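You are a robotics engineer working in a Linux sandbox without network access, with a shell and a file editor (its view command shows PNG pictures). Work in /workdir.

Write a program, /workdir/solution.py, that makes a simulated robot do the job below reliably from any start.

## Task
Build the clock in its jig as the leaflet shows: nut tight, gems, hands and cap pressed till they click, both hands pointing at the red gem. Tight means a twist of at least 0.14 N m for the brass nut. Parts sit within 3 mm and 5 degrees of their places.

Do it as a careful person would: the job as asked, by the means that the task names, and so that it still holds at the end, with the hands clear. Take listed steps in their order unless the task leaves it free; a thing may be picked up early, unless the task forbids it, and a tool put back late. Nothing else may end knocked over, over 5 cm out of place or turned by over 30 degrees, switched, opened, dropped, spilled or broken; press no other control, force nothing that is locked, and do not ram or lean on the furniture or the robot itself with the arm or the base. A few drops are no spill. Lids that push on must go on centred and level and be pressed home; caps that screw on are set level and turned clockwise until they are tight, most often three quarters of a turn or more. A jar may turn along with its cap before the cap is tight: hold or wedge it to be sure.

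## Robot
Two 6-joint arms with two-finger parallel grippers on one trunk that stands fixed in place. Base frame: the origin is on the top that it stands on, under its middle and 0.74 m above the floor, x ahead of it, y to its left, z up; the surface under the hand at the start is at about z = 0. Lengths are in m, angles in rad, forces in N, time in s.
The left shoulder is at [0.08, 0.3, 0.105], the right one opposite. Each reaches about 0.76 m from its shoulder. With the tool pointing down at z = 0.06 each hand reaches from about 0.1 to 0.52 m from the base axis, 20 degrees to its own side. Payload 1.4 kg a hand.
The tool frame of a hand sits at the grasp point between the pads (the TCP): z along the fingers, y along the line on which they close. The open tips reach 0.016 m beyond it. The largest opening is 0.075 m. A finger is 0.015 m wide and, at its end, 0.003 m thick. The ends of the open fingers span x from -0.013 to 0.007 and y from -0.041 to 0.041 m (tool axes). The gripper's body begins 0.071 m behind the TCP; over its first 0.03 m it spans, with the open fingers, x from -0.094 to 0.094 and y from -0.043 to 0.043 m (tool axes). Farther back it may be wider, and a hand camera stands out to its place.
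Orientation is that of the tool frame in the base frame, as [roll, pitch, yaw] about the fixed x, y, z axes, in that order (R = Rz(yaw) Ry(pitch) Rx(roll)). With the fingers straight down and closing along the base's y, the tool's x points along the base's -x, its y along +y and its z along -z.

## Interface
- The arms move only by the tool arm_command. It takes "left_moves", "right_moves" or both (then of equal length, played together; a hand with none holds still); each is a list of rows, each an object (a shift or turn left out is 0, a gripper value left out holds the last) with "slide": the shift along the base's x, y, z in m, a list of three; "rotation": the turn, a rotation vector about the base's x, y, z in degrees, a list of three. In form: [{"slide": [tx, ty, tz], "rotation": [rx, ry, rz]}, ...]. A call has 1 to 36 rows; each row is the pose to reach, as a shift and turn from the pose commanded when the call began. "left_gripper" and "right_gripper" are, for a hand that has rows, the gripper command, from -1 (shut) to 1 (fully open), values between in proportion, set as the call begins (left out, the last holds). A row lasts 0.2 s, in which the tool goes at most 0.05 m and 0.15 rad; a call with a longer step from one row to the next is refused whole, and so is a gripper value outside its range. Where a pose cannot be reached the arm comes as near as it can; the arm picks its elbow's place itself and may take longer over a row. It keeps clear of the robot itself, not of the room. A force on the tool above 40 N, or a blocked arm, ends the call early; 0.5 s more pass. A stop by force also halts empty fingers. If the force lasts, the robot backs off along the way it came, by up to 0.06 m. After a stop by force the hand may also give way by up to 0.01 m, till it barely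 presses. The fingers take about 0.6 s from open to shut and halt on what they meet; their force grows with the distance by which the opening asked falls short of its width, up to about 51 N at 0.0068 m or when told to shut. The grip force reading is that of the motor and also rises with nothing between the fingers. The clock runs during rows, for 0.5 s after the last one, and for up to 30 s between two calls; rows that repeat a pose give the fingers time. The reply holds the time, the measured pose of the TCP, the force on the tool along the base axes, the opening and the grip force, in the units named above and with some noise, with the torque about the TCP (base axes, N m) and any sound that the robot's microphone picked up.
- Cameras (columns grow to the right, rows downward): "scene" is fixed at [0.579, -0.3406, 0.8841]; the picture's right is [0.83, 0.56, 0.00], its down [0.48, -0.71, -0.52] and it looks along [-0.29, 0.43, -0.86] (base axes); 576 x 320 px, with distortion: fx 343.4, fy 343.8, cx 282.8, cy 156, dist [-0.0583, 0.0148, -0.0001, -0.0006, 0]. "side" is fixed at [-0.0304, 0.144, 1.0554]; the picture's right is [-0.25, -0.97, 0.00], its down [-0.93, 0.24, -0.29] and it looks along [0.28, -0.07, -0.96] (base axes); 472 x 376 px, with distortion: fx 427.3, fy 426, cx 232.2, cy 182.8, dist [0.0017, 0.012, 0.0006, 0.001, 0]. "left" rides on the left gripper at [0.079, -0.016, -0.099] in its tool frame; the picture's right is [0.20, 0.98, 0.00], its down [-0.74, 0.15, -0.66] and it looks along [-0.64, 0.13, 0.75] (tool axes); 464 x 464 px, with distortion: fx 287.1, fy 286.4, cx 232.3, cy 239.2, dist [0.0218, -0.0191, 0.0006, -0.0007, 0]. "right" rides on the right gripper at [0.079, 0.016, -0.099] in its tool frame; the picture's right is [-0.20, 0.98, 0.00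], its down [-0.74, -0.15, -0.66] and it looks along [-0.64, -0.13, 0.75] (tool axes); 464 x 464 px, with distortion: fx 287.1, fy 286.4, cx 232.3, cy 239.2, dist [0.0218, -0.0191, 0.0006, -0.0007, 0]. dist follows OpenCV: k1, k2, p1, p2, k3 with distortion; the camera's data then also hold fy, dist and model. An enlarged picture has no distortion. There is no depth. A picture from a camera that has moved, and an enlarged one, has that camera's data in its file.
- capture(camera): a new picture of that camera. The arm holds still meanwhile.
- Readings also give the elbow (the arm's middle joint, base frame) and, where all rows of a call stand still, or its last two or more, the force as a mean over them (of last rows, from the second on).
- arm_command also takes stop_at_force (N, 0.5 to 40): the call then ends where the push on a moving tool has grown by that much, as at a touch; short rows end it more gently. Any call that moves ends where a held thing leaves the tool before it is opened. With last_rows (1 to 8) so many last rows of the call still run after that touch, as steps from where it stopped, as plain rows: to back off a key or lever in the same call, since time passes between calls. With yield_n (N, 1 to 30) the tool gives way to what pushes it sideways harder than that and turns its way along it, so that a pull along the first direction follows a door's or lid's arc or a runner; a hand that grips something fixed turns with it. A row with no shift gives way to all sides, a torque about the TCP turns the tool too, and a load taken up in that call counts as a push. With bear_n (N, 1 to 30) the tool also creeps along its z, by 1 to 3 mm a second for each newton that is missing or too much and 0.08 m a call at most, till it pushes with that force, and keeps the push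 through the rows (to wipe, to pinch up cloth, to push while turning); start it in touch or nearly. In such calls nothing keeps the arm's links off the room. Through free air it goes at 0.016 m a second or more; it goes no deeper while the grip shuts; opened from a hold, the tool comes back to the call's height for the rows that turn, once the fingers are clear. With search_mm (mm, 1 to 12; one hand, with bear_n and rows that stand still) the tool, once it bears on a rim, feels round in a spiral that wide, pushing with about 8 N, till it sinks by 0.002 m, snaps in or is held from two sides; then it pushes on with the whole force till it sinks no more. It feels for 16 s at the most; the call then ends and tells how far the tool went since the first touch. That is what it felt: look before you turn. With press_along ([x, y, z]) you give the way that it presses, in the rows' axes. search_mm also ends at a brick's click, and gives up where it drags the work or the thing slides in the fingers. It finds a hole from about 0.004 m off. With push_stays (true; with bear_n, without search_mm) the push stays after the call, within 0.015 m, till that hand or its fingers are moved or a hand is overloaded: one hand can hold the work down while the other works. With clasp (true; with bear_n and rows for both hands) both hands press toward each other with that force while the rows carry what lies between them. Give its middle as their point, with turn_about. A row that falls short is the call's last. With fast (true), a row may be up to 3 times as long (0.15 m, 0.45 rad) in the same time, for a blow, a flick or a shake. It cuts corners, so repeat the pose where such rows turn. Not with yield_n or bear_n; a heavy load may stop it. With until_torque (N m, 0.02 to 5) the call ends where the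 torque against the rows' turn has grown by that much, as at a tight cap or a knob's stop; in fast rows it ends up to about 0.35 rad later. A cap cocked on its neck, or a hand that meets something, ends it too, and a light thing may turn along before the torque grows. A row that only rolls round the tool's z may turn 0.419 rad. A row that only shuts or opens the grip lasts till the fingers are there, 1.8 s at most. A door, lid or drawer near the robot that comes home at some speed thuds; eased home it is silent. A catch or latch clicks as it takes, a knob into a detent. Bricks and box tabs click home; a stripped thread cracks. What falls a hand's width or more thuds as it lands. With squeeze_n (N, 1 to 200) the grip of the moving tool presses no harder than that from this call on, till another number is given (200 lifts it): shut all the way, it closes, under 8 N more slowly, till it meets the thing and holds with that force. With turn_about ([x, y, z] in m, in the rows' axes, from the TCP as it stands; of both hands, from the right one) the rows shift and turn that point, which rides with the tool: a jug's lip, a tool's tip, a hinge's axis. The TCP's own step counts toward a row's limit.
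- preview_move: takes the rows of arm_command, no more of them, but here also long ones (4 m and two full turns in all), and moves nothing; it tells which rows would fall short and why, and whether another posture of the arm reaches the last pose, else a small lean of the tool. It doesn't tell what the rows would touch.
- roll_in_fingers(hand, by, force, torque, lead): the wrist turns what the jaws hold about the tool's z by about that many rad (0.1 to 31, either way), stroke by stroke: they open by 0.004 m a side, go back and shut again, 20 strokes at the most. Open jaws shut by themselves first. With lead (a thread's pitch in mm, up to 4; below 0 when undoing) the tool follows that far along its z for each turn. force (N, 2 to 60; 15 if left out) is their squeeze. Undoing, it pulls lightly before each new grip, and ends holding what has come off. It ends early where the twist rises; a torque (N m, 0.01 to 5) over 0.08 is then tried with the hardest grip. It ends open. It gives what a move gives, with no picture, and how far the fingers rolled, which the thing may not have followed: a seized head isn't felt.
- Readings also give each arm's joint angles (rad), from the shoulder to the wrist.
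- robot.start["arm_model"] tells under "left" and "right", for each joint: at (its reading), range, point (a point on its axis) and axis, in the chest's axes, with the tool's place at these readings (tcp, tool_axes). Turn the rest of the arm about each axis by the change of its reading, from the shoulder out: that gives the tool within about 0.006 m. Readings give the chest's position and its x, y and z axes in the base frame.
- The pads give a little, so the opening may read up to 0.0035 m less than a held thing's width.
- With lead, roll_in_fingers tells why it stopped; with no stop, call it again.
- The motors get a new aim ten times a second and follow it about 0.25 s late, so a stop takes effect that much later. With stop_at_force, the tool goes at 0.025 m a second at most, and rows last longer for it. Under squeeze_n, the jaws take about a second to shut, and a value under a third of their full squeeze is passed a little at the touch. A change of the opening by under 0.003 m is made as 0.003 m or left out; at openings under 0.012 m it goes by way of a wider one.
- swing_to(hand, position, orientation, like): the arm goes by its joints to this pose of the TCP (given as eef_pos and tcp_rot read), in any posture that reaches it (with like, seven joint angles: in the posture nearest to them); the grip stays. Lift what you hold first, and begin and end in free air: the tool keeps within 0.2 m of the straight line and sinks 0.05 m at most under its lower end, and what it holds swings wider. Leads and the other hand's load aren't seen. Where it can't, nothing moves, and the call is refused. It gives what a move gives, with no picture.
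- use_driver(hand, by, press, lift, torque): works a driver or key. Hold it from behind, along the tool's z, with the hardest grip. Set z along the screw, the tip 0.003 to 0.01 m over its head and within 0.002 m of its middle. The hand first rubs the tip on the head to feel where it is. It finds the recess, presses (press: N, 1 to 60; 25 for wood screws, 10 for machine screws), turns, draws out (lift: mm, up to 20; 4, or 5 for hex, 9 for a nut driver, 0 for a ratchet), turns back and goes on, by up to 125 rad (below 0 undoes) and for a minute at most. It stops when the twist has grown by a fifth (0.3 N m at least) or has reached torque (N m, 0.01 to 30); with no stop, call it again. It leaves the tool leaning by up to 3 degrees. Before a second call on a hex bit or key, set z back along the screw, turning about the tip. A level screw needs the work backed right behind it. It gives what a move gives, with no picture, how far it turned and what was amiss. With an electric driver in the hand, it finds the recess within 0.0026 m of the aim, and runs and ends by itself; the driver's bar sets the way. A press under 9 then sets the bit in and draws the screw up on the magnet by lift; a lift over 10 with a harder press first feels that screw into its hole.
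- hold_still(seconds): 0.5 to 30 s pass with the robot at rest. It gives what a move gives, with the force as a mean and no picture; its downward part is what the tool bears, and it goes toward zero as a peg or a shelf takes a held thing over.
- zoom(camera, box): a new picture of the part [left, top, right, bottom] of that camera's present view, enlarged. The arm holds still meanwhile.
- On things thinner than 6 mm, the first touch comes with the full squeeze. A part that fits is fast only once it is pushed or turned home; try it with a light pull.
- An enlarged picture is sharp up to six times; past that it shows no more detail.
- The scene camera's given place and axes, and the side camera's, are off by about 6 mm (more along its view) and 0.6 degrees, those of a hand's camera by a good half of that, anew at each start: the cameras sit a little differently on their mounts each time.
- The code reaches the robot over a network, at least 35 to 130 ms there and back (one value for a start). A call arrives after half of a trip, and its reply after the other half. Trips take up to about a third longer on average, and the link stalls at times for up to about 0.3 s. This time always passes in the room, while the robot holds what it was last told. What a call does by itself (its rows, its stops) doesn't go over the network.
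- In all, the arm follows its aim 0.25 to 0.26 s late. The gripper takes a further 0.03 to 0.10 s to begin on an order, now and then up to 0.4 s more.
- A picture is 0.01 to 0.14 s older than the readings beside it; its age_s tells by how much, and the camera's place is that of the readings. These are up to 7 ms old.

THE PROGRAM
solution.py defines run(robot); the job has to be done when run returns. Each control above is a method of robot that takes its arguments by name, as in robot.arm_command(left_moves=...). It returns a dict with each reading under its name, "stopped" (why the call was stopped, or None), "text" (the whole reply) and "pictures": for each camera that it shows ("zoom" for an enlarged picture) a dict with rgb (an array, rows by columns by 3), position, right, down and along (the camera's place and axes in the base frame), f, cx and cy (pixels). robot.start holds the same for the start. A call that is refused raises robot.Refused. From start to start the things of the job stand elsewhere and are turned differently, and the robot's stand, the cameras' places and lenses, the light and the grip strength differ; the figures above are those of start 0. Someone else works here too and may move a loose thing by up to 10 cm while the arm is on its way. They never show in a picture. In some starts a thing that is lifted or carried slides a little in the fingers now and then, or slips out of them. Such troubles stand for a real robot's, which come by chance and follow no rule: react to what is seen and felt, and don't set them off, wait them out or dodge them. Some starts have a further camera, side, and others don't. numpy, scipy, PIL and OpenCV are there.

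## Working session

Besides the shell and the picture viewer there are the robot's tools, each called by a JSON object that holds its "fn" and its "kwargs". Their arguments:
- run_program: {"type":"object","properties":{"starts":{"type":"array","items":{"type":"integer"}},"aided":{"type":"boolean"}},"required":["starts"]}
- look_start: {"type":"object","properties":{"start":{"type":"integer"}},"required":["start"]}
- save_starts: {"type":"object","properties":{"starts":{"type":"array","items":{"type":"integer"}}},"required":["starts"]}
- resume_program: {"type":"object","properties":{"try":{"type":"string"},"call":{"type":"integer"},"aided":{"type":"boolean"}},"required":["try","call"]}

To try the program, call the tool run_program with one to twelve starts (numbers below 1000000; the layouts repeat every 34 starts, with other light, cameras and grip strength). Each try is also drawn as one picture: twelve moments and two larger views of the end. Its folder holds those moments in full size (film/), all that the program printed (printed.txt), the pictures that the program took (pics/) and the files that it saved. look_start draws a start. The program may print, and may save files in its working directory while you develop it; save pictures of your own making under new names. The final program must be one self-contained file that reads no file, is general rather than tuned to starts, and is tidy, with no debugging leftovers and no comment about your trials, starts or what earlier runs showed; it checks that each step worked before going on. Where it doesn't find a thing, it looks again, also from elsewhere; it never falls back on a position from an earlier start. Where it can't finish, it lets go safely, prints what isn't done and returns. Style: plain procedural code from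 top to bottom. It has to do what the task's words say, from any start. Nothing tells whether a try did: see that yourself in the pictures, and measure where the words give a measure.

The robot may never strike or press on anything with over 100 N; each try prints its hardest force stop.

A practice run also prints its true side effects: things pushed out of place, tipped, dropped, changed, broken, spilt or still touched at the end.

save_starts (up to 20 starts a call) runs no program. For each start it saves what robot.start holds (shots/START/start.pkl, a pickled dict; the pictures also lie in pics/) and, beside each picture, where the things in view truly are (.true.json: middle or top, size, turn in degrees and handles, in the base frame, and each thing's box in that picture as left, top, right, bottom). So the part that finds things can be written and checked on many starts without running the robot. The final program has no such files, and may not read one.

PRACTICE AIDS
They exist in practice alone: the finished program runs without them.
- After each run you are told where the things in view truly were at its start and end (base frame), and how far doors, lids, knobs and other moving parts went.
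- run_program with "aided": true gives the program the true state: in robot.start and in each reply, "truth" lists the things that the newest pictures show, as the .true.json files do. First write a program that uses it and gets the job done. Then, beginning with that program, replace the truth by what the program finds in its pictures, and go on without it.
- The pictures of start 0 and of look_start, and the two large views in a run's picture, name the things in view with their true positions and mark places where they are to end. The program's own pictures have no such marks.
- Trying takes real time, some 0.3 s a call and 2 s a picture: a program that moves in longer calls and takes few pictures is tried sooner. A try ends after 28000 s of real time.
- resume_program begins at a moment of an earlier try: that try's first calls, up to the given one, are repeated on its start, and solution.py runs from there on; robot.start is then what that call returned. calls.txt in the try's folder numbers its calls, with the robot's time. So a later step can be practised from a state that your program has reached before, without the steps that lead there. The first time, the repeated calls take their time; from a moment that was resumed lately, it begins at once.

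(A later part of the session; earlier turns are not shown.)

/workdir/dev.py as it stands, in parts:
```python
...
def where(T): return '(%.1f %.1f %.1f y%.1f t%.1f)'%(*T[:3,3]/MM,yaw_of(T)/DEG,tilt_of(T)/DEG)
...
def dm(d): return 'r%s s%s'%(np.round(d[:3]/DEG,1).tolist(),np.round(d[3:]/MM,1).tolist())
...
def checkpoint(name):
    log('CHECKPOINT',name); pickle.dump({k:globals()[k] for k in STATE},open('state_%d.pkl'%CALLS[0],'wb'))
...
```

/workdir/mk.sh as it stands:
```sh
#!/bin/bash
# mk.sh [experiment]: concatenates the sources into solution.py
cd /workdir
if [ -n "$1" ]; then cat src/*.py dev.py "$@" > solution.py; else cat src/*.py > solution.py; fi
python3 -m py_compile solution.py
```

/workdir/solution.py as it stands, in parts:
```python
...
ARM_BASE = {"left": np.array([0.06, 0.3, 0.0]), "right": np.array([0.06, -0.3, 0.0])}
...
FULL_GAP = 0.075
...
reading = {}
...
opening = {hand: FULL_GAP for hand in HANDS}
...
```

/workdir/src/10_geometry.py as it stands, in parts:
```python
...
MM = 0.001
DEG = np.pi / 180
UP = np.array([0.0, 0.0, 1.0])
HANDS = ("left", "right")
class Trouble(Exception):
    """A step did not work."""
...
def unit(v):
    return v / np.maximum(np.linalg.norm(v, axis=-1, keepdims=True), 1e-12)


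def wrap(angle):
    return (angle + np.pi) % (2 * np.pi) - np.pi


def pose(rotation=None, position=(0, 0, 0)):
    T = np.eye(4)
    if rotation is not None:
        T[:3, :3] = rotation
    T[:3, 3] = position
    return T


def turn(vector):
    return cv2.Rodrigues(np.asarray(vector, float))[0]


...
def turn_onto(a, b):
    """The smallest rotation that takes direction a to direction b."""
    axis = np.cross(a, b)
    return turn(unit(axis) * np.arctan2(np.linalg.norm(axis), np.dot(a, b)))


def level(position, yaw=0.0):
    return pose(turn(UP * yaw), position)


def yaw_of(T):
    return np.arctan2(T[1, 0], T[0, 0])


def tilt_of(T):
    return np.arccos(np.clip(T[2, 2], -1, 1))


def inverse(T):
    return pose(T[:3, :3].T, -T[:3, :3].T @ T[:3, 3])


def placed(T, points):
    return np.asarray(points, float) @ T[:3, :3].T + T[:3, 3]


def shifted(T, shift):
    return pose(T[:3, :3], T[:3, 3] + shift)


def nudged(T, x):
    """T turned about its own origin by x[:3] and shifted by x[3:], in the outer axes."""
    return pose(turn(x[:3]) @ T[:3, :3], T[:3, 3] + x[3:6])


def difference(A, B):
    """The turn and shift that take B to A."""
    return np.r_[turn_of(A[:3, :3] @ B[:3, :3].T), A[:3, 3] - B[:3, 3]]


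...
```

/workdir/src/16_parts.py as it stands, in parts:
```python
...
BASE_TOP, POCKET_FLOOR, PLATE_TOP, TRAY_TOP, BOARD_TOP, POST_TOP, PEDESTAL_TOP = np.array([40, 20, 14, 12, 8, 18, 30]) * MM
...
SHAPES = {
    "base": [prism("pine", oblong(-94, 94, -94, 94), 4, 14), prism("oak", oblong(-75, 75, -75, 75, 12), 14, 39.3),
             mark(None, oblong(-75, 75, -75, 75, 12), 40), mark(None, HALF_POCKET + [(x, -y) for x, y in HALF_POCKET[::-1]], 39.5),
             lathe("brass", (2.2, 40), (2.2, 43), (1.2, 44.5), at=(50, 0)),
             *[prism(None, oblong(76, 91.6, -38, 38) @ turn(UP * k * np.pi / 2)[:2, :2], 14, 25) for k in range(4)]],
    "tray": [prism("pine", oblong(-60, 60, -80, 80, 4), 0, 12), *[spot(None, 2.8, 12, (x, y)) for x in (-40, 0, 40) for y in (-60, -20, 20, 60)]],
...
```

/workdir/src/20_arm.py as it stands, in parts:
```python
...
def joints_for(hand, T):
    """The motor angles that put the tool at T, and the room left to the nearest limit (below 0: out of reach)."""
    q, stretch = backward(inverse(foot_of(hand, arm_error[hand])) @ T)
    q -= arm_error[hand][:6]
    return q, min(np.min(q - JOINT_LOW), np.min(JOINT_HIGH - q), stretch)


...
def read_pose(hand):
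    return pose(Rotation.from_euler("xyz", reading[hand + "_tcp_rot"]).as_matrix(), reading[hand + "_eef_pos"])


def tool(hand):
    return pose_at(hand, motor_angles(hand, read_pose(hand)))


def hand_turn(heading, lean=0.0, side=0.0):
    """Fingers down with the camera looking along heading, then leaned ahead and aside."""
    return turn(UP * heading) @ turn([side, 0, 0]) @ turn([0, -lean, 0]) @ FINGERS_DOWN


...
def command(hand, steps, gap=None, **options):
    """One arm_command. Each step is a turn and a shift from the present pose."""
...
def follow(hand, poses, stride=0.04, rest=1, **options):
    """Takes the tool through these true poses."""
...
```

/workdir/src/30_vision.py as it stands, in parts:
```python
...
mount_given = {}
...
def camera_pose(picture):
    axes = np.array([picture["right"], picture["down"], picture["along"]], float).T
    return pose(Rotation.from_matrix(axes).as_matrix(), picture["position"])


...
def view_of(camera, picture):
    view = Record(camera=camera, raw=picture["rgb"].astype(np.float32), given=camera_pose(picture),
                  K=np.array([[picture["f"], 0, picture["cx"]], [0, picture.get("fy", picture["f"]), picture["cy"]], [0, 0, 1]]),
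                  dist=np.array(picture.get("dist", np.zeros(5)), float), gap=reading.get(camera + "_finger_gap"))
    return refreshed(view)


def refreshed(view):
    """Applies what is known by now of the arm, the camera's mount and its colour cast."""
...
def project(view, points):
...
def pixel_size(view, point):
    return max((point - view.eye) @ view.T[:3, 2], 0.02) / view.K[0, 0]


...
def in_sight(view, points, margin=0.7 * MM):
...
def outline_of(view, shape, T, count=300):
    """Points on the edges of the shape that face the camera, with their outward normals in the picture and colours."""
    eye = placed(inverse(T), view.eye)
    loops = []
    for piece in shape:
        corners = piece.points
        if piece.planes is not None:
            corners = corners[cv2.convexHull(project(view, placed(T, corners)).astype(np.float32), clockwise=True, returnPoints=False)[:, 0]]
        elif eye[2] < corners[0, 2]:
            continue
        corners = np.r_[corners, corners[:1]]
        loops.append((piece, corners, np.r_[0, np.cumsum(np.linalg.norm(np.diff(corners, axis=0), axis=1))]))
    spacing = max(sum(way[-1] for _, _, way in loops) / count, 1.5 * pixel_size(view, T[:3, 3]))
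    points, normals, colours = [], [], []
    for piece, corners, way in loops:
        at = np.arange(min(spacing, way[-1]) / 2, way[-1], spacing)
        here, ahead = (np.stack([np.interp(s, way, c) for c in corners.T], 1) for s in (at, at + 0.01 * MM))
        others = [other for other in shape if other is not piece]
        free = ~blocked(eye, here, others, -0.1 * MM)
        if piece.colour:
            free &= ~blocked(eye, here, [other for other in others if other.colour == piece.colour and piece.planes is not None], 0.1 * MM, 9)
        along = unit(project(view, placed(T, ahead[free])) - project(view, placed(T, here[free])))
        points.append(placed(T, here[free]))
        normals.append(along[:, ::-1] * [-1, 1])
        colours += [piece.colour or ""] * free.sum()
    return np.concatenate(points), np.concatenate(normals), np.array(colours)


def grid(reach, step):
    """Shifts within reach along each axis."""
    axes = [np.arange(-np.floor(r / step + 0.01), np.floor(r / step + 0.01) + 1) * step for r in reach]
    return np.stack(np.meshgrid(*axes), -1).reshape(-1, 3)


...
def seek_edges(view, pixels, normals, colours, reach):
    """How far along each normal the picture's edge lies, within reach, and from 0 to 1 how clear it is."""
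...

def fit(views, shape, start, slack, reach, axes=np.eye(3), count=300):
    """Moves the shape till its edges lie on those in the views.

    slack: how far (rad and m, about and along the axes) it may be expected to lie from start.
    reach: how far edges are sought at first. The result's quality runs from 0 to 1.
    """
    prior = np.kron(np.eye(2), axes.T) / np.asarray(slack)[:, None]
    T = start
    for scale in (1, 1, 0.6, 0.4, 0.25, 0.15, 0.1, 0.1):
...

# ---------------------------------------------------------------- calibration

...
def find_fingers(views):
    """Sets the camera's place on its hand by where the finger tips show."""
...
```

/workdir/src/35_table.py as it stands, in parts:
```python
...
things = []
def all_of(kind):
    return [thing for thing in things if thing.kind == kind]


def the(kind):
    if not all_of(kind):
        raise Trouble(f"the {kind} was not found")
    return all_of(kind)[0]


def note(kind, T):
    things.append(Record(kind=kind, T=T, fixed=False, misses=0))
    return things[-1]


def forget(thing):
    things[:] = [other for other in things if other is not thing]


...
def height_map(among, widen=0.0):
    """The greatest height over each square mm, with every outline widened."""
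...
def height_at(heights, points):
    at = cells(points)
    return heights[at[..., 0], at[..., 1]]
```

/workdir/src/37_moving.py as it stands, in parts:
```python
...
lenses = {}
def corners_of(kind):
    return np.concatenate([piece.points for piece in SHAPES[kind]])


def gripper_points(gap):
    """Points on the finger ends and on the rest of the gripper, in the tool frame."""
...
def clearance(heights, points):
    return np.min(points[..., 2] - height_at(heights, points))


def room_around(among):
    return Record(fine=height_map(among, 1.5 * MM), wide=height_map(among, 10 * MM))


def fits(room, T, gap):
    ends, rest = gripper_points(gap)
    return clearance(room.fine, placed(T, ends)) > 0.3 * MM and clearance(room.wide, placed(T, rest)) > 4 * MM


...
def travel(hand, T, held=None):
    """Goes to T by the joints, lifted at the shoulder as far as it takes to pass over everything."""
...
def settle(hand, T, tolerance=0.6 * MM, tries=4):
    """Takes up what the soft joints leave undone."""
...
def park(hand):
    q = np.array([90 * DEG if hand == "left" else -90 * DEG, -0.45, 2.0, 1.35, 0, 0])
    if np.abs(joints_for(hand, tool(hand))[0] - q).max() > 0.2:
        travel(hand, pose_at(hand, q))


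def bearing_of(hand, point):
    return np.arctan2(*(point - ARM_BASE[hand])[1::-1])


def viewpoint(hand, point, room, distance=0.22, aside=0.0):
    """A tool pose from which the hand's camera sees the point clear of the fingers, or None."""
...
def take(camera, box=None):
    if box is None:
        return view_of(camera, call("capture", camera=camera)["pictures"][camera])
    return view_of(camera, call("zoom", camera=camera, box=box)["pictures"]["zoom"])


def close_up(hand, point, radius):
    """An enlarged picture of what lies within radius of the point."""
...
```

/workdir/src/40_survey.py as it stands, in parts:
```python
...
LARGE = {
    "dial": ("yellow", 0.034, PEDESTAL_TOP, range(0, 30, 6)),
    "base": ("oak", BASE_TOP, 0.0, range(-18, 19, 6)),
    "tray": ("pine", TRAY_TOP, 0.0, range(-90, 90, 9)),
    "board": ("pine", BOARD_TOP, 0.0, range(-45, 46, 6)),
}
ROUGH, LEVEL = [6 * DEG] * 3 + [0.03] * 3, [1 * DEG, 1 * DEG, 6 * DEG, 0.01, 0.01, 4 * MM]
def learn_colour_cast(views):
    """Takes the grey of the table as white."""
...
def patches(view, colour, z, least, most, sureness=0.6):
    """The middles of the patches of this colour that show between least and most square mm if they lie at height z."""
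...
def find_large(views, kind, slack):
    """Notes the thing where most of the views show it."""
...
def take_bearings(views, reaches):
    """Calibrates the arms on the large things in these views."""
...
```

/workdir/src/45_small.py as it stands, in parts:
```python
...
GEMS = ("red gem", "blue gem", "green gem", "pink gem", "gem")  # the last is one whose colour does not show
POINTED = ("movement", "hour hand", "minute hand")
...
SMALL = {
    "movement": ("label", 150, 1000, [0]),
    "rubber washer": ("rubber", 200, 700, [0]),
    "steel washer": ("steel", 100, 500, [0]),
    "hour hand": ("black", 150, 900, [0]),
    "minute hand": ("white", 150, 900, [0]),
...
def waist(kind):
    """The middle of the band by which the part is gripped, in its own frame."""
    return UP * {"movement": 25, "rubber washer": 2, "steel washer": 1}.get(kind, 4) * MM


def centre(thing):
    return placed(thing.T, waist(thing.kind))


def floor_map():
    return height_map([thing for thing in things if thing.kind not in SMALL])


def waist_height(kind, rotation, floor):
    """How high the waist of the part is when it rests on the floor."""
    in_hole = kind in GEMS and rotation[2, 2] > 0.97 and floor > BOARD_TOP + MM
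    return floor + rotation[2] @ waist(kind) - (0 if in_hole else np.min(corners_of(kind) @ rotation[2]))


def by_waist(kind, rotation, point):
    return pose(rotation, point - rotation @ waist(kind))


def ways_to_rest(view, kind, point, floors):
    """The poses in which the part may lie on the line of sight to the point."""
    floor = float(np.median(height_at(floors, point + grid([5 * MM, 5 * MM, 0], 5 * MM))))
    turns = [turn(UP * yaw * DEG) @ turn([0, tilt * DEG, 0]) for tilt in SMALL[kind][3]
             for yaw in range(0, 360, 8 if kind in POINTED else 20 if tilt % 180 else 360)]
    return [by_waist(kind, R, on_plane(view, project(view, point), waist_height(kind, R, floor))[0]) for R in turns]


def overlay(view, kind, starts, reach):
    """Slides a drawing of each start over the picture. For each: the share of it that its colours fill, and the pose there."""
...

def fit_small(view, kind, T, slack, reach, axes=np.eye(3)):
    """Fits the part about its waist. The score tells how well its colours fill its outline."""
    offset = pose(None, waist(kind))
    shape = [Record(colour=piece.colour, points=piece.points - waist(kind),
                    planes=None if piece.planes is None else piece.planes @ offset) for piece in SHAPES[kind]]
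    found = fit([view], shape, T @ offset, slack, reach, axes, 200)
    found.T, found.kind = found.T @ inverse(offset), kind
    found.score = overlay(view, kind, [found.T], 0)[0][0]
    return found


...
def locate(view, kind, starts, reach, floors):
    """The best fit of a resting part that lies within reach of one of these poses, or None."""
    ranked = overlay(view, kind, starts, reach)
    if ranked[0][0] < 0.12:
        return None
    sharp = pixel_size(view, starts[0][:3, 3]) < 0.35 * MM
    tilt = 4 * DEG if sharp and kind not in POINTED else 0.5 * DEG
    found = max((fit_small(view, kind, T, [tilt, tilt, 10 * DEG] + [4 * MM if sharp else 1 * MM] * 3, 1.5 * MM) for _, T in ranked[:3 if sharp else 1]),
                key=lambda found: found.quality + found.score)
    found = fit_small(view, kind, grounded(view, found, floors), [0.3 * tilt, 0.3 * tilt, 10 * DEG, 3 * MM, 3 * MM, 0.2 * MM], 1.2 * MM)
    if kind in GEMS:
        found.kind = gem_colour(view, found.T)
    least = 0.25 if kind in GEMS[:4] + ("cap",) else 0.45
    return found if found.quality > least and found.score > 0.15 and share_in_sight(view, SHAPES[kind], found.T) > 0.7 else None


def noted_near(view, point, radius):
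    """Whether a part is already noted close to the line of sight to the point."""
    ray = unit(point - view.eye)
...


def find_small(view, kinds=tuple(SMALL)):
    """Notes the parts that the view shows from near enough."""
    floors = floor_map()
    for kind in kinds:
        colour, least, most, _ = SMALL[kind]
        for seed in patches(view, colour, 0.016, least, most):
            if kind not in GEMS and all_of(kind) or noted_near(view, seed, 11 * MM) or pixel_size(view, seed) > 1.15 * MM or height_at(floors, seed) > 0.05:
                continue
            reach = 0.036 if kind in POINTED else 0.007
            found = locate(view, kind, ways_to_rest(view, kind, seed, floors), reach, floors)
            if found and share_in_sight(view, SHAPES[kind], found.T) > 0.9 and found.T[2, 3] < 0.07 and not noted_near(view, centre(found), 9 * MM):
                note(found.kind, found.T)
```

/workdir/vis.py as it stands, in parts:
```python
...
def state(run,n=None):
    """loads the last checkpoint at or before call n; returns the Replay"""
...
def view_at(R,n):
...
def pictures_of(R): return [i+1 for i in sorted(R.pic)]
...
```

View /workdir/v/a.png

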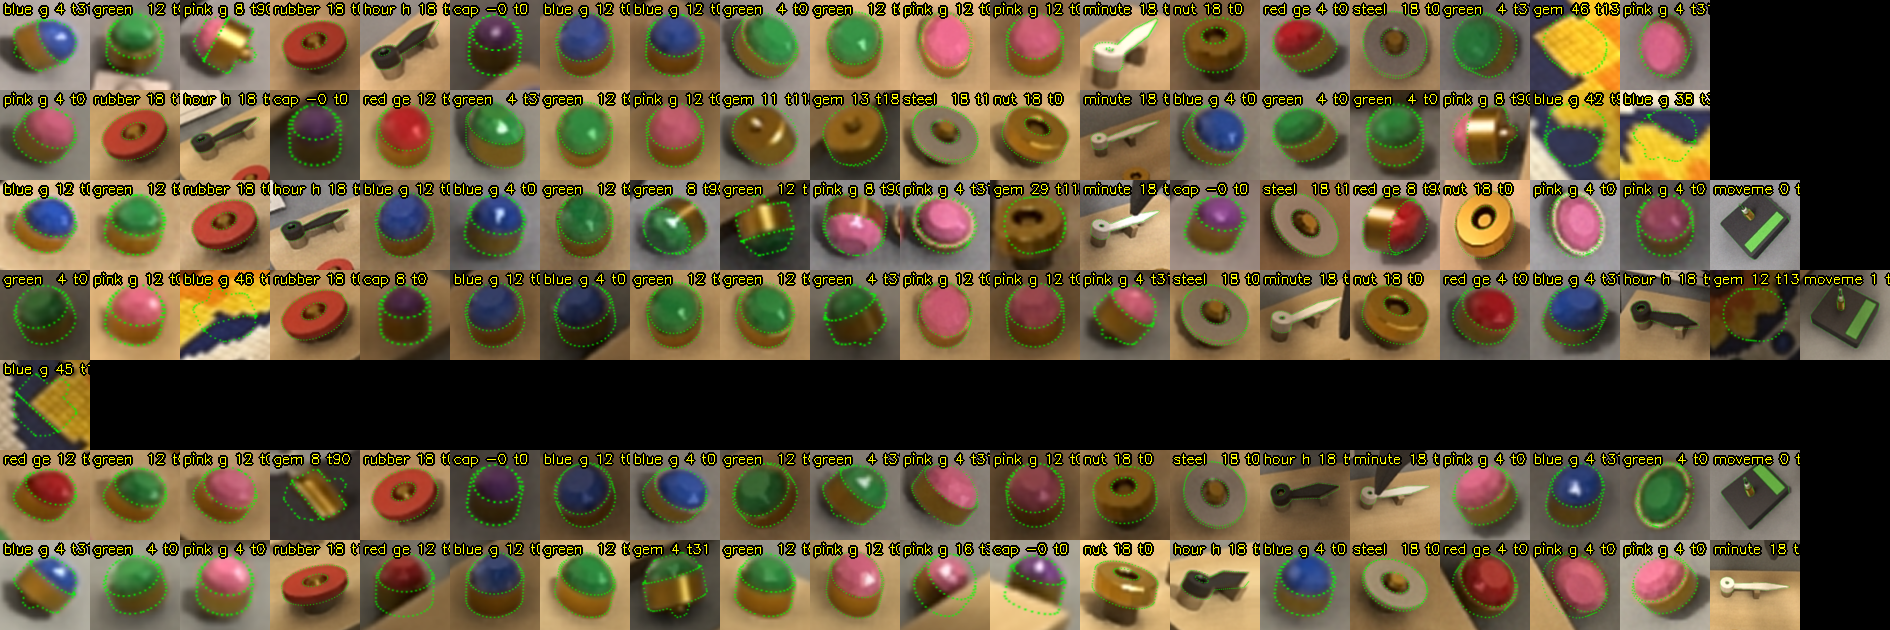

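```bash
cd /workdir && python3 - <<'E'
s=open('src/30_vision.py').read()
a=s.index('def fit('); b=s.index('# ---------------------------------------------------------------- calibration')
s=s[:a]+'''def fit(views, shape, start, slack, reach, axes=np.eye(3), count=300, expected=None):
    """Moves the shape from start till its edges lie on those in the views.

    slack: how far (rad and m, about and along the axes) it may lie from the expected pose, or else from start.
    reach: how far edges are sought at first. The result's quality runs from 0 to 1.
    """
    prior = np.eye(7)  # the seventh unknown is how much blur swells all outlines
    prior[:6, :6] = np.kron(np.eye(2), axes.T) / np.asarray(slack)[:, None]
    T = start
    for scale in (1, 1, 0.6, 0.4, 0.25, 0.15, 0.1, 0.1):
        rows, misses, weights, spans = [], [], [], []
        for view in views:
            points, normals, colours = outline_of(view, shape, T, count)
            seen = in_sight(view, points)
            if seen.sum() < 8:
                continue
            points, normals, colours = points[seen], normals[seen], colours[seen]
            pixels = project(view, points)
            size = pixel_size(view, T[:3, 3])
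            span = max(scale * reach / size, 1.5, 0.6 * MM / size)
            miss, clear = seek_edges(view, pixels, normals, colours, span)
            slope = np.stack([np.sum((project(view, points + 1e-5 * e) - pixels) * normals, 1) for e in np.eye(3)], 1) / 1e-5
            noise = max(0.7, 0.12 * MM / size)
            rows.append(np.c_[np.cross(points - T[:3, 3], slope), slope, np.full(len(slope), max(0.2, 0.1 * MM / size))] / noise)
            misses.append(miss / noise)
            weights.append(clear)
            spans.append(np.full(len(miss), span / noise))
        if not rows:
            return Record(T=start, quality=0.0, knowledge=np.zeros((6, 6)))
        rows, misses, weights, spans = (np.concatenate(part) for part in (rows, misses, weights, spans))
        move, pull = np.zeros(7), prior.T @ prior @ np.r_[difference(start if expected is None else expected, T), 0]
        for _ in range(4):
            trust = weights / (1 + ((misses - rows @ move) / (0.35 * spans)) ** 2)
            knowledge = rows.T @ (rows * trust[:, None])
            move = np.linalg.solve(knowledge + prior.T @ prior, rows.T @ (trust * misses) + pull)
        T = nudged(T, move)
    return Record(T=T, quality=float(np.mean(trust)), knowledge=knowledge[:6, :6])


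'''+s[b:]
open('src/30_vision.py','w').write(s)

s=open('src/45_small.py').read()
s=s.replace('''def fit_small(view, kind, T, slack, reach, axes=np.eye(3)):''','''def fit_small(view, kind, T, slack, reach, axes=np.eye(3), expected=None):''')
s=s.replace("found = fit([view], shape, T @ offset, slack, reach, axes, 200)","found = fit([view], shape, T @ offset, slack, reach, axes, 200, None if expected is None else expected @ offset)")
s=s.replace("[0.3 * tilt, 0.3 * tilt, 10 * DEG, 3 * MM, 3 * MM, 0.2 * MM], 1.2 * MM)","[0.3 * tilt, 0.3 * tilt, 10 * DEG, 8 * MM, 8 * MM, 1 * MM], 1.2 * MM)")
a=s.index('def find_small')
s=s[:a]+'''def find_small(views, highest=0.02):
    """Notes the parts that the views show on floors up to this height, going by the clearest sightings first."""
    floors = floor_map()
    seeds = [(kind == "gem", pixel_size(view, seed) / unit(view.eye - seed)[2], view, kind, seed) for view in views
             for kind, (colour, least, most, _) in SMALL.items() if kind in GEMS or not all_of(kind)
             for seed in patches(view, colour, 0.016, least, most) if pixel_size(view, seed) < 1.15 * MM]
    for _, _, view, kind, seed in sorted(seeds, key=lambda entry: entry[:2]):
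        if kind not in GEMS and all_of(kind) or height_at(floors, seed) > highest or noted_near(view, seed, 11 * MM):
            continue
        found = locate(view, kind, ways_to_rest(view, kind, seed, floors), 0.036 if kind in POINTED else 0.007, floors)
        if found and found.T[2, 3] < highest + 0.015 and not noted_near(view, centre(found), 9 * MM):
            note(found.kind, found.T)
'''
open('src/45_small.py','w').write(s)
s=open('src/37_moving.py').read()
s=s.replace('''def bearing_of(''','''def other(hand):
    return HANDS[1 - HANDS.index(hand)]


def bearing_of(''')
open('src/37_moving.py','w').write(s)
E
sed -i 's/for other in/for rest in/g; s/other is not thing/rest is not thing/; s/\[other for rest/[rest for rest/' src/35_table.py && grep -n "other" src/*.py | grep -v '"""' | cut -c1-150
cat > src/50_search.py <<'E'


# ---------------------------------------------------------------- looking round

def look_from_above(hand, point, aside=0.0):
    T = viewpoint(hand, point, room_around(things), aside=aside)
    if T is None:
        return None
    park(partner(hand))
    travel(hand, T)
    return take(hand)


def search(kinds, near, seen=()):
    """Looks over the table, nearest to a point first, till a thing of one of these kinds is noted."""
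    spots = [0.28, the("base").T[1, 3], 0] + grid([0.24, 0.44, 0], 0.04)
    spots[:, 2] = height_at(floor_map(), spots)
    spots = spots[spots[:, 2] < 0.05]
    views = list(seen)
    while not any(all_of(kind) for kind in kinds):
        for view in views:
            sight = spots - view.eye
            spots = spots[~(in_sight(view, spots, 8 * MM) & (np.linalg.norm(sight, axis=1) < 0.31) & (unit(sight) @ view.T[:3, 2] > 0.8))]
        if not len(spots):
            return False
        spots = spots[np.argsort(np.linalg.norm((spots - near)[:, :2], axis=1))]
        spot, spots = spots[0], spots[1:]
        hand = min(HANDS, key=lambda hand: abs(np.linalg.norm(spot - ARM_BASE[hand]) - 0.25))
        views = list(filter(None, [look_from_above(hand, spot)]))
        for kind in set(kinds) & set(LARGE):
            find_large(views, kind, LEVEL)
        find_small(views)
    return True


def survey():
    """Calibrates both arms and their cameras, and notes where everything lies."""
    for hand in HANDS:
        mount_given[hand] = inverse(read_pose(hand)) @ camera_pose(robot.start["pictures"][hand])
        lenses[hand] = view_of(hand, robot.start["pictures"][hand])
        follow(hand, [shifted(tool(hand), [-0.03, 0, 0.15 - tool(hand)[2, 3]])], gap=FULL_GAP)
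    views = []
    for hand, bearings in (("right", (-10, 30, 70)), ("left", (-70, -30, 10, 50))):
        for bearing in np.array(bearings) * DEG:
            travel(hand, pose(hand_turn(bearing, 3 * DEG), placed(level(ARM_BASE[hand], bearing), [0.21, 0, 0.175])))
            views.append(take(hand))
        own = views[-len(bearings):]
        learn_colour_cast(own)
        find_fingers([refreshed(view) for view in own])
        if hand == "right":
            park(hand)
    for kind in ("base", "tray", "dial"):
        find_large([refreshed(view) for view in views], kind, ROUGH)
    base = the("base").T[:3, 3]
    dial = the("dial").T[:3, 3] if all_of("dial") else base + [0.04, 0.27, 0.03]
    tray = the("tray").T[:3, 3] + TRAY_TOP * UP if all_of("tray") else base + [-0.04, -0.23, 0]
    board = base + [0.12, -0.24, BOARD_TOP]
    for hand, point, aside in (("left", dial, 50), ("left", dial, -40), ("left", base + BASE_TOP * UP, 50), ("left", base + BASE_TOP * UP, -50),
                               ("left", tray, 0), ("left", board, 0), ("right", base + BASE_TOP * UP, 0), ("right", tray, -50),
                               ("right", tray, 50), ("right", board, 0), ("right", board + [-0.09, -0.13, 0], 0)):
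        views += filter(None, [look_from_above(hand, point, aside * DEG)])
    take_bearings(views, (0.03, 6 * MM))
    for kind, near in (("dial", dial), ("tray", tray), ("board", board)):
        if not all_of(kind):
            find_large(views[7:], kind, LEVEL)
    take_bearings(views, (3 * MM,))
    for kind, near in (("dial", dial), ("tray", tray), ("board", board)):
        search([kind], near)
    find_small(views)
    return views
E
sed -i 's/^def other(hand)/def partner(hand)/' src/37_moving.py
cat > src/60_plan.py <<'E'


# ---------------------------------------------------------------- choosing grasps

# Width between the pads, and how high over the part's underside the finger tips end, in mm; the squeeze in N.
GRIPS = {"movement": (8, 19, 200), "rubber washer": (24, -2.5, 7), "steel washer": (22, -2.5, 20), "nut": (22, 1, 200),
         "hour hand": (14, 1.2, 200), "minute hand": (14, 1.2, 200), "cap": (13, 1.2, 200), **dict.fromkeys(GEMS, (16, 1.2, 200))}
HOVER = 0.022


def width_of(kind):
    return GRIPS[kind][0] * MM


def open_gap(kind):
    return width_of(kind) + (14 if kind == "movement" else 9) * MM


def grasp(kind, azimuth, lean, higher):
    """A pose of the tool in the part's frame."""
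    R = hand_turn(azimuth, lean)
    across, depth = 0.0, 3.5 * MM
    if abs(lean) < 38 * DEG:
        across = np.clip(8 * np.sin(lean), -3, 3) * MM
        depth = (waist(kind)[2] - GRIPS[kind][1] * MM - (6.25 * MM - abs(across)) * abs(np.sin(lean))) / np.cos(lean)
    return pose(R, waist(kind) - R @ [0.25 * MM + across, 0, 0.016 - depth + higher])


def strain(hand, T, rise, margin):
    """How awkward it is to hold T and to rise from it; infinite where the joints have less than margin left."""
    (q, low), (_, high) = joints_for(hand, T), joints_for(hand, shifted(T, rise * UP))
    room = min(low, high)
    return np.inf if room < margin else 2 * max(0.3 - room, 0) + 0.06 * abs(q[5]) + 0.15 * abs(q[4])


def ways_to_pick(thing, room):
    """Yields the grasps that can be reached, the easiest first."""
    kind, T = thing.kind, thing.T
    if kind not in POINTED:
        T = pose(turn(UP * np.arctan2(T[1, 2], T[0, 2])) @ turn([0, tilt_of(T), 0]), T[:3, 3])
    ways = []
    for azimuth in (-15, 0, 15, 165, 180, 195) if "hand" in kind else range(0, 360, 15):
        for lean in range(-180, 180, 5):
            R = T[:3, :3] @ hand_turn(azimuth * DEG, lean * DEG)
            if R[2, 2] < -np.cos(41 * DEG) and abs(R[2, 1]) < 0.2:
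                G = T @ grasp(kind, azimuth * DEG, lean * DEG, 0)
                for hand in HANDS:
                    cost = strain(hand, G, HOVER, 0.06) + abs(lean) * DEG + 0.3 * np.arccos(-R[2, 2]) + 3 * abs(R[2, 1])
                    if np.linalg.norm((tool(hand) - G)[:3, 3]) < 0.05:
                        cost += 0.4 * np.linalg.norm(difference(tool(hand), G)[:3]) - 0.4
                    ways += [(cost + 0.4 * higher, hand, azimuth, lean, higher) for higher in (0, 1, 2, 3) if cost < np.inf]
    for cost, hand, azimuth, lean, higher in sorted(ways):
        G = T @ grasp(kind, azimuth * DEG, lean * DEG, higher * MM)
        if fits(room, G, open_gap(kind)):
            yield Record(cost=cost, hand=hand, T=G, inside=inverse(G) @ T, lean=lean * DEG, key=(hand, lean, azimuth * (kind in POINTED)))


def way_to_set(hand, kind, inside, step, room, margin):
    """The easiest pose of the tool that puts the held part in one of the step's free seats, or None."""
    ways = []
    for seat in step.seats:
        for spin in [0] if kind in POINTED else range(0, 360, 10):
            spun = seat @ level((0, 0, 0), spin * DEG)
            T = step.host.T @ spun @ inverse(inside)
            ways.append(Record(cost=strain(hand, T, step.entry + 0.012, margin), seat=seat, spun=spun, T=T))
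    for way in sorted(ways, key=lambda way: way.cost):
        if way.cost < np.inf and fits(room, shifted(way.T, 5 * MM * UP), open_gap(kind)):
            return way
    return None


def free_spots(thing):
    """Free places on the table that both arms reach, the best first."""
    spots = [0.27, 0.0, 0] + grid([0.17, 0.3, 0], 0.01)
    taken = height_map([rest for rest in things if rest is not thing], 0.07 if thing.kind in POINTED else 0.04)
    spots = spots[height_at(taken, spots) == 0]
    left, right = (np.linalg.norm(spots - ARM_BASE[hand], axis=1) for hand in HANDS)
    spots, chosen = spots[np.argsort(np.maximum(left, right - 0.04))], []
    for spot in spots:
        if len(chosen) < 6 and all(np.linalg.norm(spot - rest) > 0.04 for rest in chosen):
            chosen.append(spot)
    return chosen


def way_to_lay(hand, kind, inside, spots, room, margin):
    """A pose of the tool that lays the held part on the table, as upright as can be and handy for the left arm."""
    ways = []
    for rank, spot in enumerate(spots):
        for heading in bearing_of(hand, spot) + np.arange(-105, 106, 15) * DEG:
            for lean in np.arange(-35, 41, 5) * DEG:
                R = hand_turn(heading, lean) @ inside[:3, :3]
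                cost = 2 * tilt_of(R) + 0.3 * abs(lean) + 0.04 * rank
                if kind in POINTED:
                    cost += 8 * tilt_of(R) + 0.6 * abs(wrap(yaw_of(R) - bearing_of("left", spot)))
                ways.append((cost, spot, R))
    best = None
    for cost, spot, R in sorted(ways, key=lambda way: way[0]):
        if best and cost > best.cost:
            break
        T = by_waist(kind, R, spot + UP * waist_height(kind, R, 0.0)) @ inverse(inside)
        cost += strain(hand, T, HOVER, margin)
        if cost < (best.cost if best else np.inf) and fits(room, shifted(T, (3 if "washer" in kind else 1) * MM * UP), open_gap(kind)):
            best = Record(cost=cost, T=T)
    return best


def plan(thing, step):
    """A grasp that takes the part straight to a seat, else one that lays it handier on the table, else None."""
    room = room_around([rest for rest in things if rest is not thing])
    picks, best, endings = [], None, {}
    for pick in ways_to_pick(thing, room):
        if best and pick.cost > best.total:
            break
        picks.append(pick)
        if abs(pick.lean) < 33 * DEG and thing.kind != "gem":
            if pick.key not in endings:
                endings[pick.key] = way_to_set(pick.hand, thing.kind, pick.inside, step, room, 0.08)
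            pick.total, pick.direct = pick.cost + (endings[pick.key].cost if endings[pick.key] else np.inf), True
            if pick.total < (best.total if best else np.inf):
                best = pick
    if best and best.total < 1.6:
        return best
    spots, tried = free_spots(thing), set()
    for pick in picks:
        if pick.key not in tried and len(tried) < 6:
            tried.add(pick.key)
            laying = way_to_lay(pick.hand, thing.kind, pick.inside, spots, room, 0.06)
            if laying and 1.0 + 0.5 * (pick.cost + laying.cost) < (best.total if best else np.inf):
                best = Record(**{**vars(pick), "total": 1.0 + 0.5 * (pick.cost + laying.cost), "direct": False})
    return best
E
cat > src/70_handle.py <<'E'


# ---------------------------------------------------------------- picking up and setting in

STILL = [np.zeros(6)]


def gap_of(hand):
    return reading[hand + "_finger_gap"]


def set_gap(hand, gap, squeeze=200):
    return command(hand, STILL * 3, gap=gap, squeeze_n=squeeze)


def rise(hand, height):
    """Goes straight up, as far as the arm can."""
    while height > 0 and joints_for(hand, shifted(tool(hand), height * UP))[1] < -0.1:
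        height -= 5 * MM
    follow(hand, [shifted(tool(hand), height * UP)], 0.012)


def span_of(kind):
    """The middle of the part in its own frame, and how far it reaches from there."""
    corners = corners_of(kind)
    middle = (corners.min(0) + corners.max(0)) / 2
    return middle, np.linalg.norm(corners - middle, axis=1).max()


def inspect(hand, thing):
    """Takes a close look at a resting part. Returns whether it is there."""
    middle, span = span_of(thing.kind)
    view, floors = close_up(hand, placed(thing.T, middle), span + 0.016), floor_map()
    for kind in dict.fromkeys([thing.kind, *GEMS] if thing.kind in GEMS else [thing.kind]):
        found = locate(view, kind, ways_to_rest(view, kind, centre(thing), floors), 0.013, floors)
        if found and found.kind != kind:
            found = locate(view, found.kind, ways_to_rest(view, found.kind, centre(found), floors), 0.004, floors)
        if found and found.quality > 0.4:
            log("inspect", found.kind, found.T, "q", found.quality, "s", found.score, "moved", (centre(found) - centre(thing)) / MM)
            thing.T, thing.kind = found.T, found.kind
            for twin in things[:]:
                if twin is not thing and twin.kind in GEMS and not twin.fixed and np.linalg.norm(centre(twin) - centre(thing)) < 0.011:
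                    forget(twin)
            return True
    log("inspect failed", thing.kind, found and (found.quality, found.score))
    return False


def reach_for(hand, T, held=None):
    miss = difference(T, tool(hand))
    if np.linalg.norm(miss[3:]) > 0.015 or np.linalg.norm(miss[:3]) > 12 * DEG:
        park(partner(hand))
        travel(hand, T, held)
    settle(hand, T, 1.5 * MM, 2)


def pick_up(thing, step):
    """Grips and lifts the part. Returns how it is held, or None where it isn't as it was thought to be."""
    kind, pick = thing.kind, plan(thing, step)
    for _ in range(4):
        if pick is None:
            raise Trouble(f"the {kind} lies where it cannot be gripped")
        hand = pick.hand
        log("plan", kind, thing.T, hand, pick.T, "lean", pick.lean / DEG, "direct", pick.direct, pick.total)
        if opening[hand] != open_gap(kind):
            set_gap(hand, open_gap(kind))
        reach_for(hand, shifted(pick.T, HOVER * UP))
        if not inspect(hand, thing):
            forget(thing)
            return None
        if thing.kind != kind:
            return None
        pick = plan(thing, step)
        miss = pick and difference(shifted(pick.T, HOVER * UP), tool(pick.hand))
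        if pick and pick.hand == hand and np.linalg.norm(miss[3:]) < 7 * MM and np.linalg.norm(miss[:3]) < 12 * DEG:
            break
    else:
        return None
    settle(hand, shifted(pick.T, 0.012 * UP), 1 * MM, 2)
    settle(hand, pick.T)
    inside = inverse(tool(hand)) @ thing.T
    log("at grasp", dm(difference(pick.T, tool(hand))))
    set_gap(hand, 0.0, GRIPS[kind][2])
    log("gap", gap_of(hand) / MM, reading[hand + "_grasp_force"], dm(difference(pick.T, tool(hand))))
    if not -3.8 * MM < gap_of(hand) - width_of(kind) < 1.5 * MM:
        set_gap(hand, open_gap(kind))
        rise(hand, HOVER)
        return None
    squared = turn_onto(inside[:3, 2], inside[:3, 2] * [1, 0, 1]) @ inside[:3, :3]
    held = Record(hand=hand, thing=thing, direct=pick.direct, inside=by_waist(kind, squared, placed(inside, waist(kind)) * [1, 0, 1]))
    rise(hand, HOVER)
    return held


def check_grip(held):
    """Looks how the part sits in the fingers now. Raises Trouble where it has gone."""
    hand, kind = held.hand, held.thing.kind
    if gap_of(hand) < width_of(kind) - 4.5 * MM:
        raise Trouble(f"the {kind} slipped out of the fingers")
    middle, span = span_of(kind)
    view = close_up(hand, placed(tool(hand) @ held.inside, middle), span + 0.008)
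    expected = view.tool @ held.inside
    starts = [by_waist(kind, turn(view.tool[:3, 1] * tip * DEG) @ expected[:3, :3] @ turn(UP * spin * DEG), placed(expected, waist(kind)))
              for tip in (0, -8, 8, -18, 18, -30, 30) for spin in ((0, -7, 7) if kind in POINTED else (0,))]
    slack = [1.5 * DEG, 5 * DEG, 5 * DEG if kind in POINTED else 1.5 * DEG, 1.5 * MM, 1 * MM, 2 * MM]
    ranked = overlay(view, kind, starts, 6 * MM)
    found = max((fit_small(view, kind, T, slack, 1.5 * MM, view.tool[:3, :3], expected) for T in [expected] + [T for _, T in ranked[:2]]),
                key=lambda found: found.quality + found.score)
    log("in hand", kind, "q", found.quality, "s", found.score, dm(difference(inverse(view.tool) @ found.T, held.inside)), placed(inverse(view.tool) @ found.T, waist(kind)) / MM)
    if found.quality > 0.3:
        held.inside = inverse(view.tool) @ found.T
    held.thing.T = view.tool @ held.inside
    return view


def check_host(hand, host, reach):
    """Takes the place of the base or the dial anew, as this hand's camera sees it from where it is."""
    view = take(hand)
    found = fit([view], SHAPES[host.kind], host.T, [0.7 * DEG, 0.7 * DEG, 2 * DEG, 4 * MM, 4 * MM, 2 * MM], reach)
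    log("host", host.kind, "q", found.quality, dm(difference(found.T, host.T)))
    if found.quality > 0.35:
        host.T = found.T
    return view


def let_go(held, height=HOVER):
    held.thing.T = tool(held.hand) @ held.inside
    set_gap(held.hand, open_gap(held.thing.kind))
    rise(held.hand, height)


def lay_down(held):
    """Lays the part on the table."""
    hand, thing = held.hand, held.thing
    room = room_around([rest for rest in things if rest is not thing])
    way = way_to_lay(hand, thing.kind, held.inside, free_spots(thing), room, 0.02)
    if way is None:
        raise Trouble(f"there is no room to lay the {thing.kind} down")
    log("lay", way.T, way.T @ held.inside)
    reach_for(hand, shifted(way.T, HOVER * UP), held)
    check_grip(held)
    lowest = min(clearance(room.fine, placed(way.T, points)) for points in (placed(held.inside, corners_of(thing.kind)), gripper_points(width_of(thing.kind))[0]))
    settle(hand, shifted(way.T, -lowest * UP), 1 * MM, 2)
    let_go(held)
    if not inspect(hand, thing):
        forget(thing)


def line_up(held, step, way, heights):
    """Brings the part over its seat and down through these heights, looking at both before each move."""
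    for i, height in enumerate(heights):
        for _ in range(3):
            check_host(held.hand, step.host, 3 * MM if i else 5 * MM)
            check_grip(held)
            seat = step.host.T @ way.spun
            if held.thing.kind not in POINTED:
                seat = seat @ level((0, 0, 0), yaw_of(inverse(seat) @ held.thing.T))
            off = placed(inverse(seat), held.thing.T[:3, 3])
            log("off", off / MM, dm(difference(held.thing.T, seat))[:24])
            lined_up = np.hypot(*off[:2]) < 2.5 * MM
            settle(held.hand, seat @ pose(None, UP * (height if lined_up else max(height, off[2]))) @ inverse(held.inside), 0.4 * MM)
            log("settled", placed(inverse(seat), (tool(held.hand) @ held.inside)[:3, 3]) / MM)
            if lined_up:
                break
    return seat


def height_over(seat, held):
    return placed(inverse(seat), (tool(held.hand) @ held.inside)[:3, 3])[2]


def press(hand, force, search=None):
    options = {"search_mm": search} if search else {}
    return command(hand, STILL * (4 if search else 15), bear_n=force, press_along=[0, 0, -1], **options)
E
cat > exp.py <<'E'
def run(r):
    global robot
    robot=r; reading.update({k:v for k,v in r.start.items() if k.startswith(HANDS)})
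    views=survey(); log([(t.kind,where(t.T)) for t in things]); 
    search(['movement'],the('base').T[:3,3]+[-.17,.1,0],views); checkpoint('survey')
    step=Record(host=the('base'),seats=[level(POCKET_FLOOR*UP)],entry=0.02)
    held=pick_up(the('movement'),step); check_grip(held)
    room=room_around([t for t in things if t is not held.thing])
    way=way_to_set(held.hand,'movement',held.inside,step,room,0.01)
    reach_for(held.hand,shifted(way.T,0.03*UP),held)
    seat=line_up(held,step,way,[0.023,0.0215])
    r=press(held.hand,6,2); log(r['text'][:1500]); log(height_over(seat,held)/MM); check_grip(held); check_host(held.hand,step.host,3*MM)
    let_go(held,0.045); held.thing.fixed=True; take(held.hand); checkpoint('movement')
    step=Record(host=the('base'),seats=[level((POCKET_FLOOR+.016)*UP)],entry=0.039)
    held=pick_up(the('rubber washer'),step); check_grip(held)
    room=room_around([t for t in things if t is not held.thing and not t.fixed])
    way=way_to_set(held.hand,'rubber washer',held.inside,step,room,0.01)
    reach_for(held.hand,shifted(way.T,0.048*UP),held)
    seat=line_up(held,step,way,[0.022,0.020])
    settle(held.hand,seat@pose(None,UP*5*MM)@inverse(held.inside),1*MM,2); log(height_over(seat,held)/MM); check_grip(held)
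    let_go(held,0.045); held.thing.fixed=True; take(held.hand); checkpoint('rubber')
E
./mk.sh exp.py && cat > a8.py <<'E'
from vis import *
log=print
for s in sys.argv[1:]:
    R=state('009_start'+s); vs=[view_at(R,n) for n in pictures_of(R)]; find_small(vs); d=the('base'); dial=Record(T=d.T@level([0,0,.04]))
    for th in things:
        if th.kind in SMALL:
            seats=[level([.076*np.cos(a),.076*np.sin(a),.004]) for a in -np.arange(12)[{'red gem':[0],'blue gem':[3,6,9],'green gem':[1,4,7,10],'pink gem':[2,5,8,11]}.get(th.kind,[0])]*30*DEG] if th.kind in GEMS else [level([0,0,.015])]
            t=time.time(); p=plan(th,Record(host=dial,seats=seats,entry=.004 if th.kind in GEMS else .025))
            print(s,th.kind,(th.T[:2,3]/MM).round(),round(tilt_of(th.T)/DEG),p and (p.hand,round(p.lean/DEG),p.direct,round(float(p.total),2)),round(time.time()-t,1))
E
python3 a8.py 0 25
```

```text
src/30_vision.py:126:        others = [other for other in shape if other is not piece]
src/30_vision.py:127:        free = ~blocked(eye, here, others, -0.1 * MM)
src/30_vision.py:129:            free &= ~blocked(eye, here, [other for other in others if other.colour == piece.colour and piece.planes is not None],
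src/37_moving.py:81:def other(hand):
src/40_survey.py:88:    groups = [[(view, other) for view, other in sightings if np.linalg.norm((found.T - other.T)[:2, 3]) < 2 * slack[3]
src/40_survey.py:89:               and abs(wrap(yaw_of(found.T) - yaw_of(other.T))) < 15 * DEG] for _, found in sightings]
0 nut [ 413. -130.] 0 ('right', 25, True, 0.59) 0.3
0 minute hand [ 473. -123.] 0 ('right', 0, False, 1.16) 0.4
0 pink gem [242. -80.] 0 ('left', 0, True, 0.47) 0.3
0 green gem [ 244. -122.] 0 ('left', 0, True, 0.17) 0.4
0 pink gem [ 323. -121.] 0 ('right', 10, True, 0.65) 0.4
0 pink gem [282. -42.] 0 ('left', 0, True, 0.04) 0.3
0 pink gem [ 314. -271.] 31 None 0.2
0 green gem [450.  43.] 0 ('left', 10, True, 0.26) 0.3
0 blue gem [360. -97.] 0 ('right', 10, True, 0.25) 0.3
0 rubber washer [413. -31.] 0 ('left', 15, True, 0.36) 0.3
0 steel washer [412. -81.] 0 ('left', 20, True, 0.57) 0.3
0 green gem [282. -79.] 0 ('left', 0, True, 0.09) 0.3
0 blue gem [323. -80.] 0 ('left', 0, True, 0.16) 0.3
0 green gem [ 354. -228.] 31 ('right', 20, True, 0.42) 0.1
0 red gem [ 262. -221.] 0 ('left', 30, True, 0.69) 0.3
0 blue gem [159. -40.] 31 ('left', 5, True, 0.35) 0.1
0 cap [ 398. -203.] 0 ('right', 25, True, 0.59) 0.3
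0 movement [166.  73.] 1 ('left', 5, True, 0.22) 0.3
0 hour hand [470. -25.] 0 ('left', 25, True, 0.76) 0.1
0 gem [571. -55.] 134 None 0.1
25 green gem [ 261. -138.] 90 ('right', 60, False, 2.18) 0.4
25 blue gem [242.  51.] 0 ('left', 0, True, 0.01) 0.3
25 nut [407. -55.] 0 ('left', 20, True, 0.48) 0.3
25 rubber washer [404.  42.] 0 ('left', 0, True, 0.11) 0.3
25 green gem [281.  10.] 0 ('left', 0, True, 0.01) 0.3
25 pink gem [ 43. 133.] 0 ('left', 0, True, 0.03) 0.3
25 blue gem [ 331. -149.] 0 ('right', 25, True, 0.66) 0.4
25 pink gem [ 232. -131.] 90 None 0.1
25 steel washer [404.  -4.] 0 ('left', 0, True, 0.23) 0.3
25 blue gem [323.  11.] 0 ('left', 0, True, 0.02) 0.3
25 movement [214. 440.] 1 ('left', 5, True, 0.17) 0.3
25 green gem [323.  49.] 0 ('left', 0, True, 0.01) 0.3
25 red gem [176. -12.] 90 ('right', 60, False, 2.13) 0.3
25 cap [ 382. -182.] 0 None 0.4
25 green gem [378. -82.] 118 None 0.1
25 minute hand [467. -48.] 0 ('left', 30, True, 0.85) 0.1
25 pink gem [ 217. -149.] 31 ('left', 0, True, 0.22) 0.1
25 pink gem [178.  54.] 0 ('left', 0, True, 0.01) 0.3
25 hour hand [472.  47.] 0 None 0.1
```

{"fn": "run_program", "kwargs": {"starts": [0,6]}}

```text
start 0: the program crashed; ended at 204 s after 93 calls; force stops 0; side effects: clock pad is still touched; picture: runs/010_start0/film.png
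truly, at the start (base frame, m): clock movement middle [0.172, 0.071, 0.027], turned -88.0 degrees; rubber washer middle [0.422, -0.035, 0.02], turned -90.0 degrees; clock dial middle [0.325, 0.429, 0.032], turned -76.0 degrees; steel washer middle [0.422, -0.085, 0.019], turned -90.0 degrees; brass nut middle [0.422, -0.135, 0.022], turned -90.0 degrees; hour hand middle [0.482, -0.048, 0.022], turned 180.0 degrees; minute hand middle [0.482, -0.158, 0.022], turned -180.0 degrees; centre cap middle [0.407, -0.207, 0.014], turned -137.0 degrees; green gem middle [0.292, -0.085, 0.017], turned -90.0 degrees; pink gem middle [0.332, -0.125, 0.017], turned -90.0 degrees; blue gem middle [0.171, -0.041, 0.008], turned 39.0 degrees; green gem middle [0.365, -0.231, 0.008], turned 16.0 degrees; pink gem middle [0.319, -0.276, 0.008], turned -114.0 degrees; blue gem middle [0.332, -0.085, 0.017], turned -90.0 degrees; green gem middle [0.252, -0.125, 0.017], turned -90.0 degrees; pink gem middle [0.292, -0.045, 0.017], turned -90.0 degrees
truly, at the end (base frame, m): clock movement middle [0.33, 0.13, 0.047], turned -90.0 degrees; rubber washer middle [0.422, -0.035, 0.038], turned -90.0 degrees; clock dial middle [0.325, 0.429, 0.032], turned -76.0 degrees; steel washer middle [0.422, -0.085, 0.019], turned -90.0 degrees; brass nut middle [0.422, -0.135, 0.022], turned -90.0 degrees; hour hand middle [0.482, -0.047, 0.022], turned 180.0 degrees; minute hand middle [0.482, -0.157, 0.022], turned 180.0 degrees; centre cap middle [0.407, -0.207, 0.014], turned -137.0 degrees; green gem middle [0.292, -0.085, 0.017], turned -90.0 degrees; pink gem middle [0.332, -0.125, 0.017], turned -90.0 degrees; blue gem middle [0.171, -0.041, 0.008], turned 39.0 degrees; green gem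 middle [0.365, -0.231, 0.008], turned 16.0 degrees; pink gem middle [0.319, -0.276, 0.008], turned -114.0 degrees; blue gem middle [0.332, -0.085, 0.017], turned -90.0 degrees; green gem middle [0.252, -0.125, 0.017], turned -90.0 degrees; pink gem middle [0.292, -0.045, 0.017], turned -90.0 degrees
Traceback (most recent call last):
  File "solution.py", line 1439, in run
    reach_for(held.hand,shifted(way.T,0.048*UP),held)
                                ^^^^^
AttributeError: 'NoneType' object has no attribute 'T'

start 6: the program crashed; ended at 112 s after 45 calls; force stops 0; side effects: none; picture: runs/010_start6/film.png
truly, at the start (base frame, m): clock movement middle [0.153, 0.512, 0.027], turned 107.0 degrees; rubber washer middle [0.422, 0.165, 0.02], turned -90.0 degrees; clock dial middle [0.365, 0.631, 0.032], turned -100.0 degrees; steel washer middle [0.422, 0.115, 0.019], turned -90.0 degrees; brass nut middle [0.422, 0.065, 0.022], turned -90.0 degrees; hour hand middle [0.482, 0.152, 0.022], turned 180.0 degrees; minute hand middle [0.482, 0.042, 0.022], turned -180.0 degrees; centre cap middle [0.375, -0.014, 0.006], turned 21.0 degrees; green gem middle [0.297, 0.121, 0.017], turned -93.0 degrees; pink gem middle [0.335, 0.079, 0.017], turned -93.0 degrees; blue gem middle [0.204, 0.145, 0.008], turned -58.0 degrees; green gem middle [0.287, -0.028, 0.008], turned -83.0 degrees; pink gem middle [0.204, -0.01, 0.008], turned -77.0 degrees; blue gem middle [0.337, 0.119, 0.017], turned -93.0 degrees; green gem middle [0.164, 0.197, 0.009], turned -102.0 degrees; pink gem middle [0.3, 0.161, 0.017], turned -93.0 degrees
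truly, at the end (base frame, m): clock movement middle [0.153, 0.512, 0.027], turned 107.0 degrees; rubber washer middle [0.422, 0.165, 0.02], turned -90.0 degrees; clock dial middle [0.365, 0.631, 0.032], turned -100.0 degrees; steel washer middle [0.422, 0.115, 0.019], turned -90.0 degrees; brass nut middle [0.422, 0.065, 0.022], turned -90.0 degrees; hour hand middle [0.482, 0.152, 0.022], turned 180.0 degrees; minute hand middle [0.482, 0.042, 0.022], turned -180.0 degrees; centre cap middle [0.375, -0.014, 0.006], turned 21.0 degrees; green gem middle [0.297, 0.121, 0.017], turned -93.0 degrees; pink gem middle [0.335, 0.079, 0.017], turned -93.0 degrees; blue gem middle [0.204, 0.145, 0.008], turned -58.0 degrees; green gem middle [0.287, -0.028, 0.008], turned -83.0 degrees; pink gem middle [0.204, -0.01, 0.008], turned -77.0 degrees; blue gem middle [0.337, 0.119, 0.017], turned -93.0 degrees; green gem middle [0.164, 0.197, 0.009], turned -102.0 degrees; pink gem middle [0.3, 0.161, 0.017], turned -93.0 degrees
Traceback (most recent call last):
  File "solution.py", line 1428, in run
    held=pick_up(the('movement'),step); check_grip(held)
                                        ~~~~~~~~~~^^^^^^
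  File "solution.py", line 1319, in check_grip
    hand, kind = held.hand, held.thing.kind
                 ^^^^^^^^^
AttributeError: 'NoneType' object has no attribute 'hand'
```

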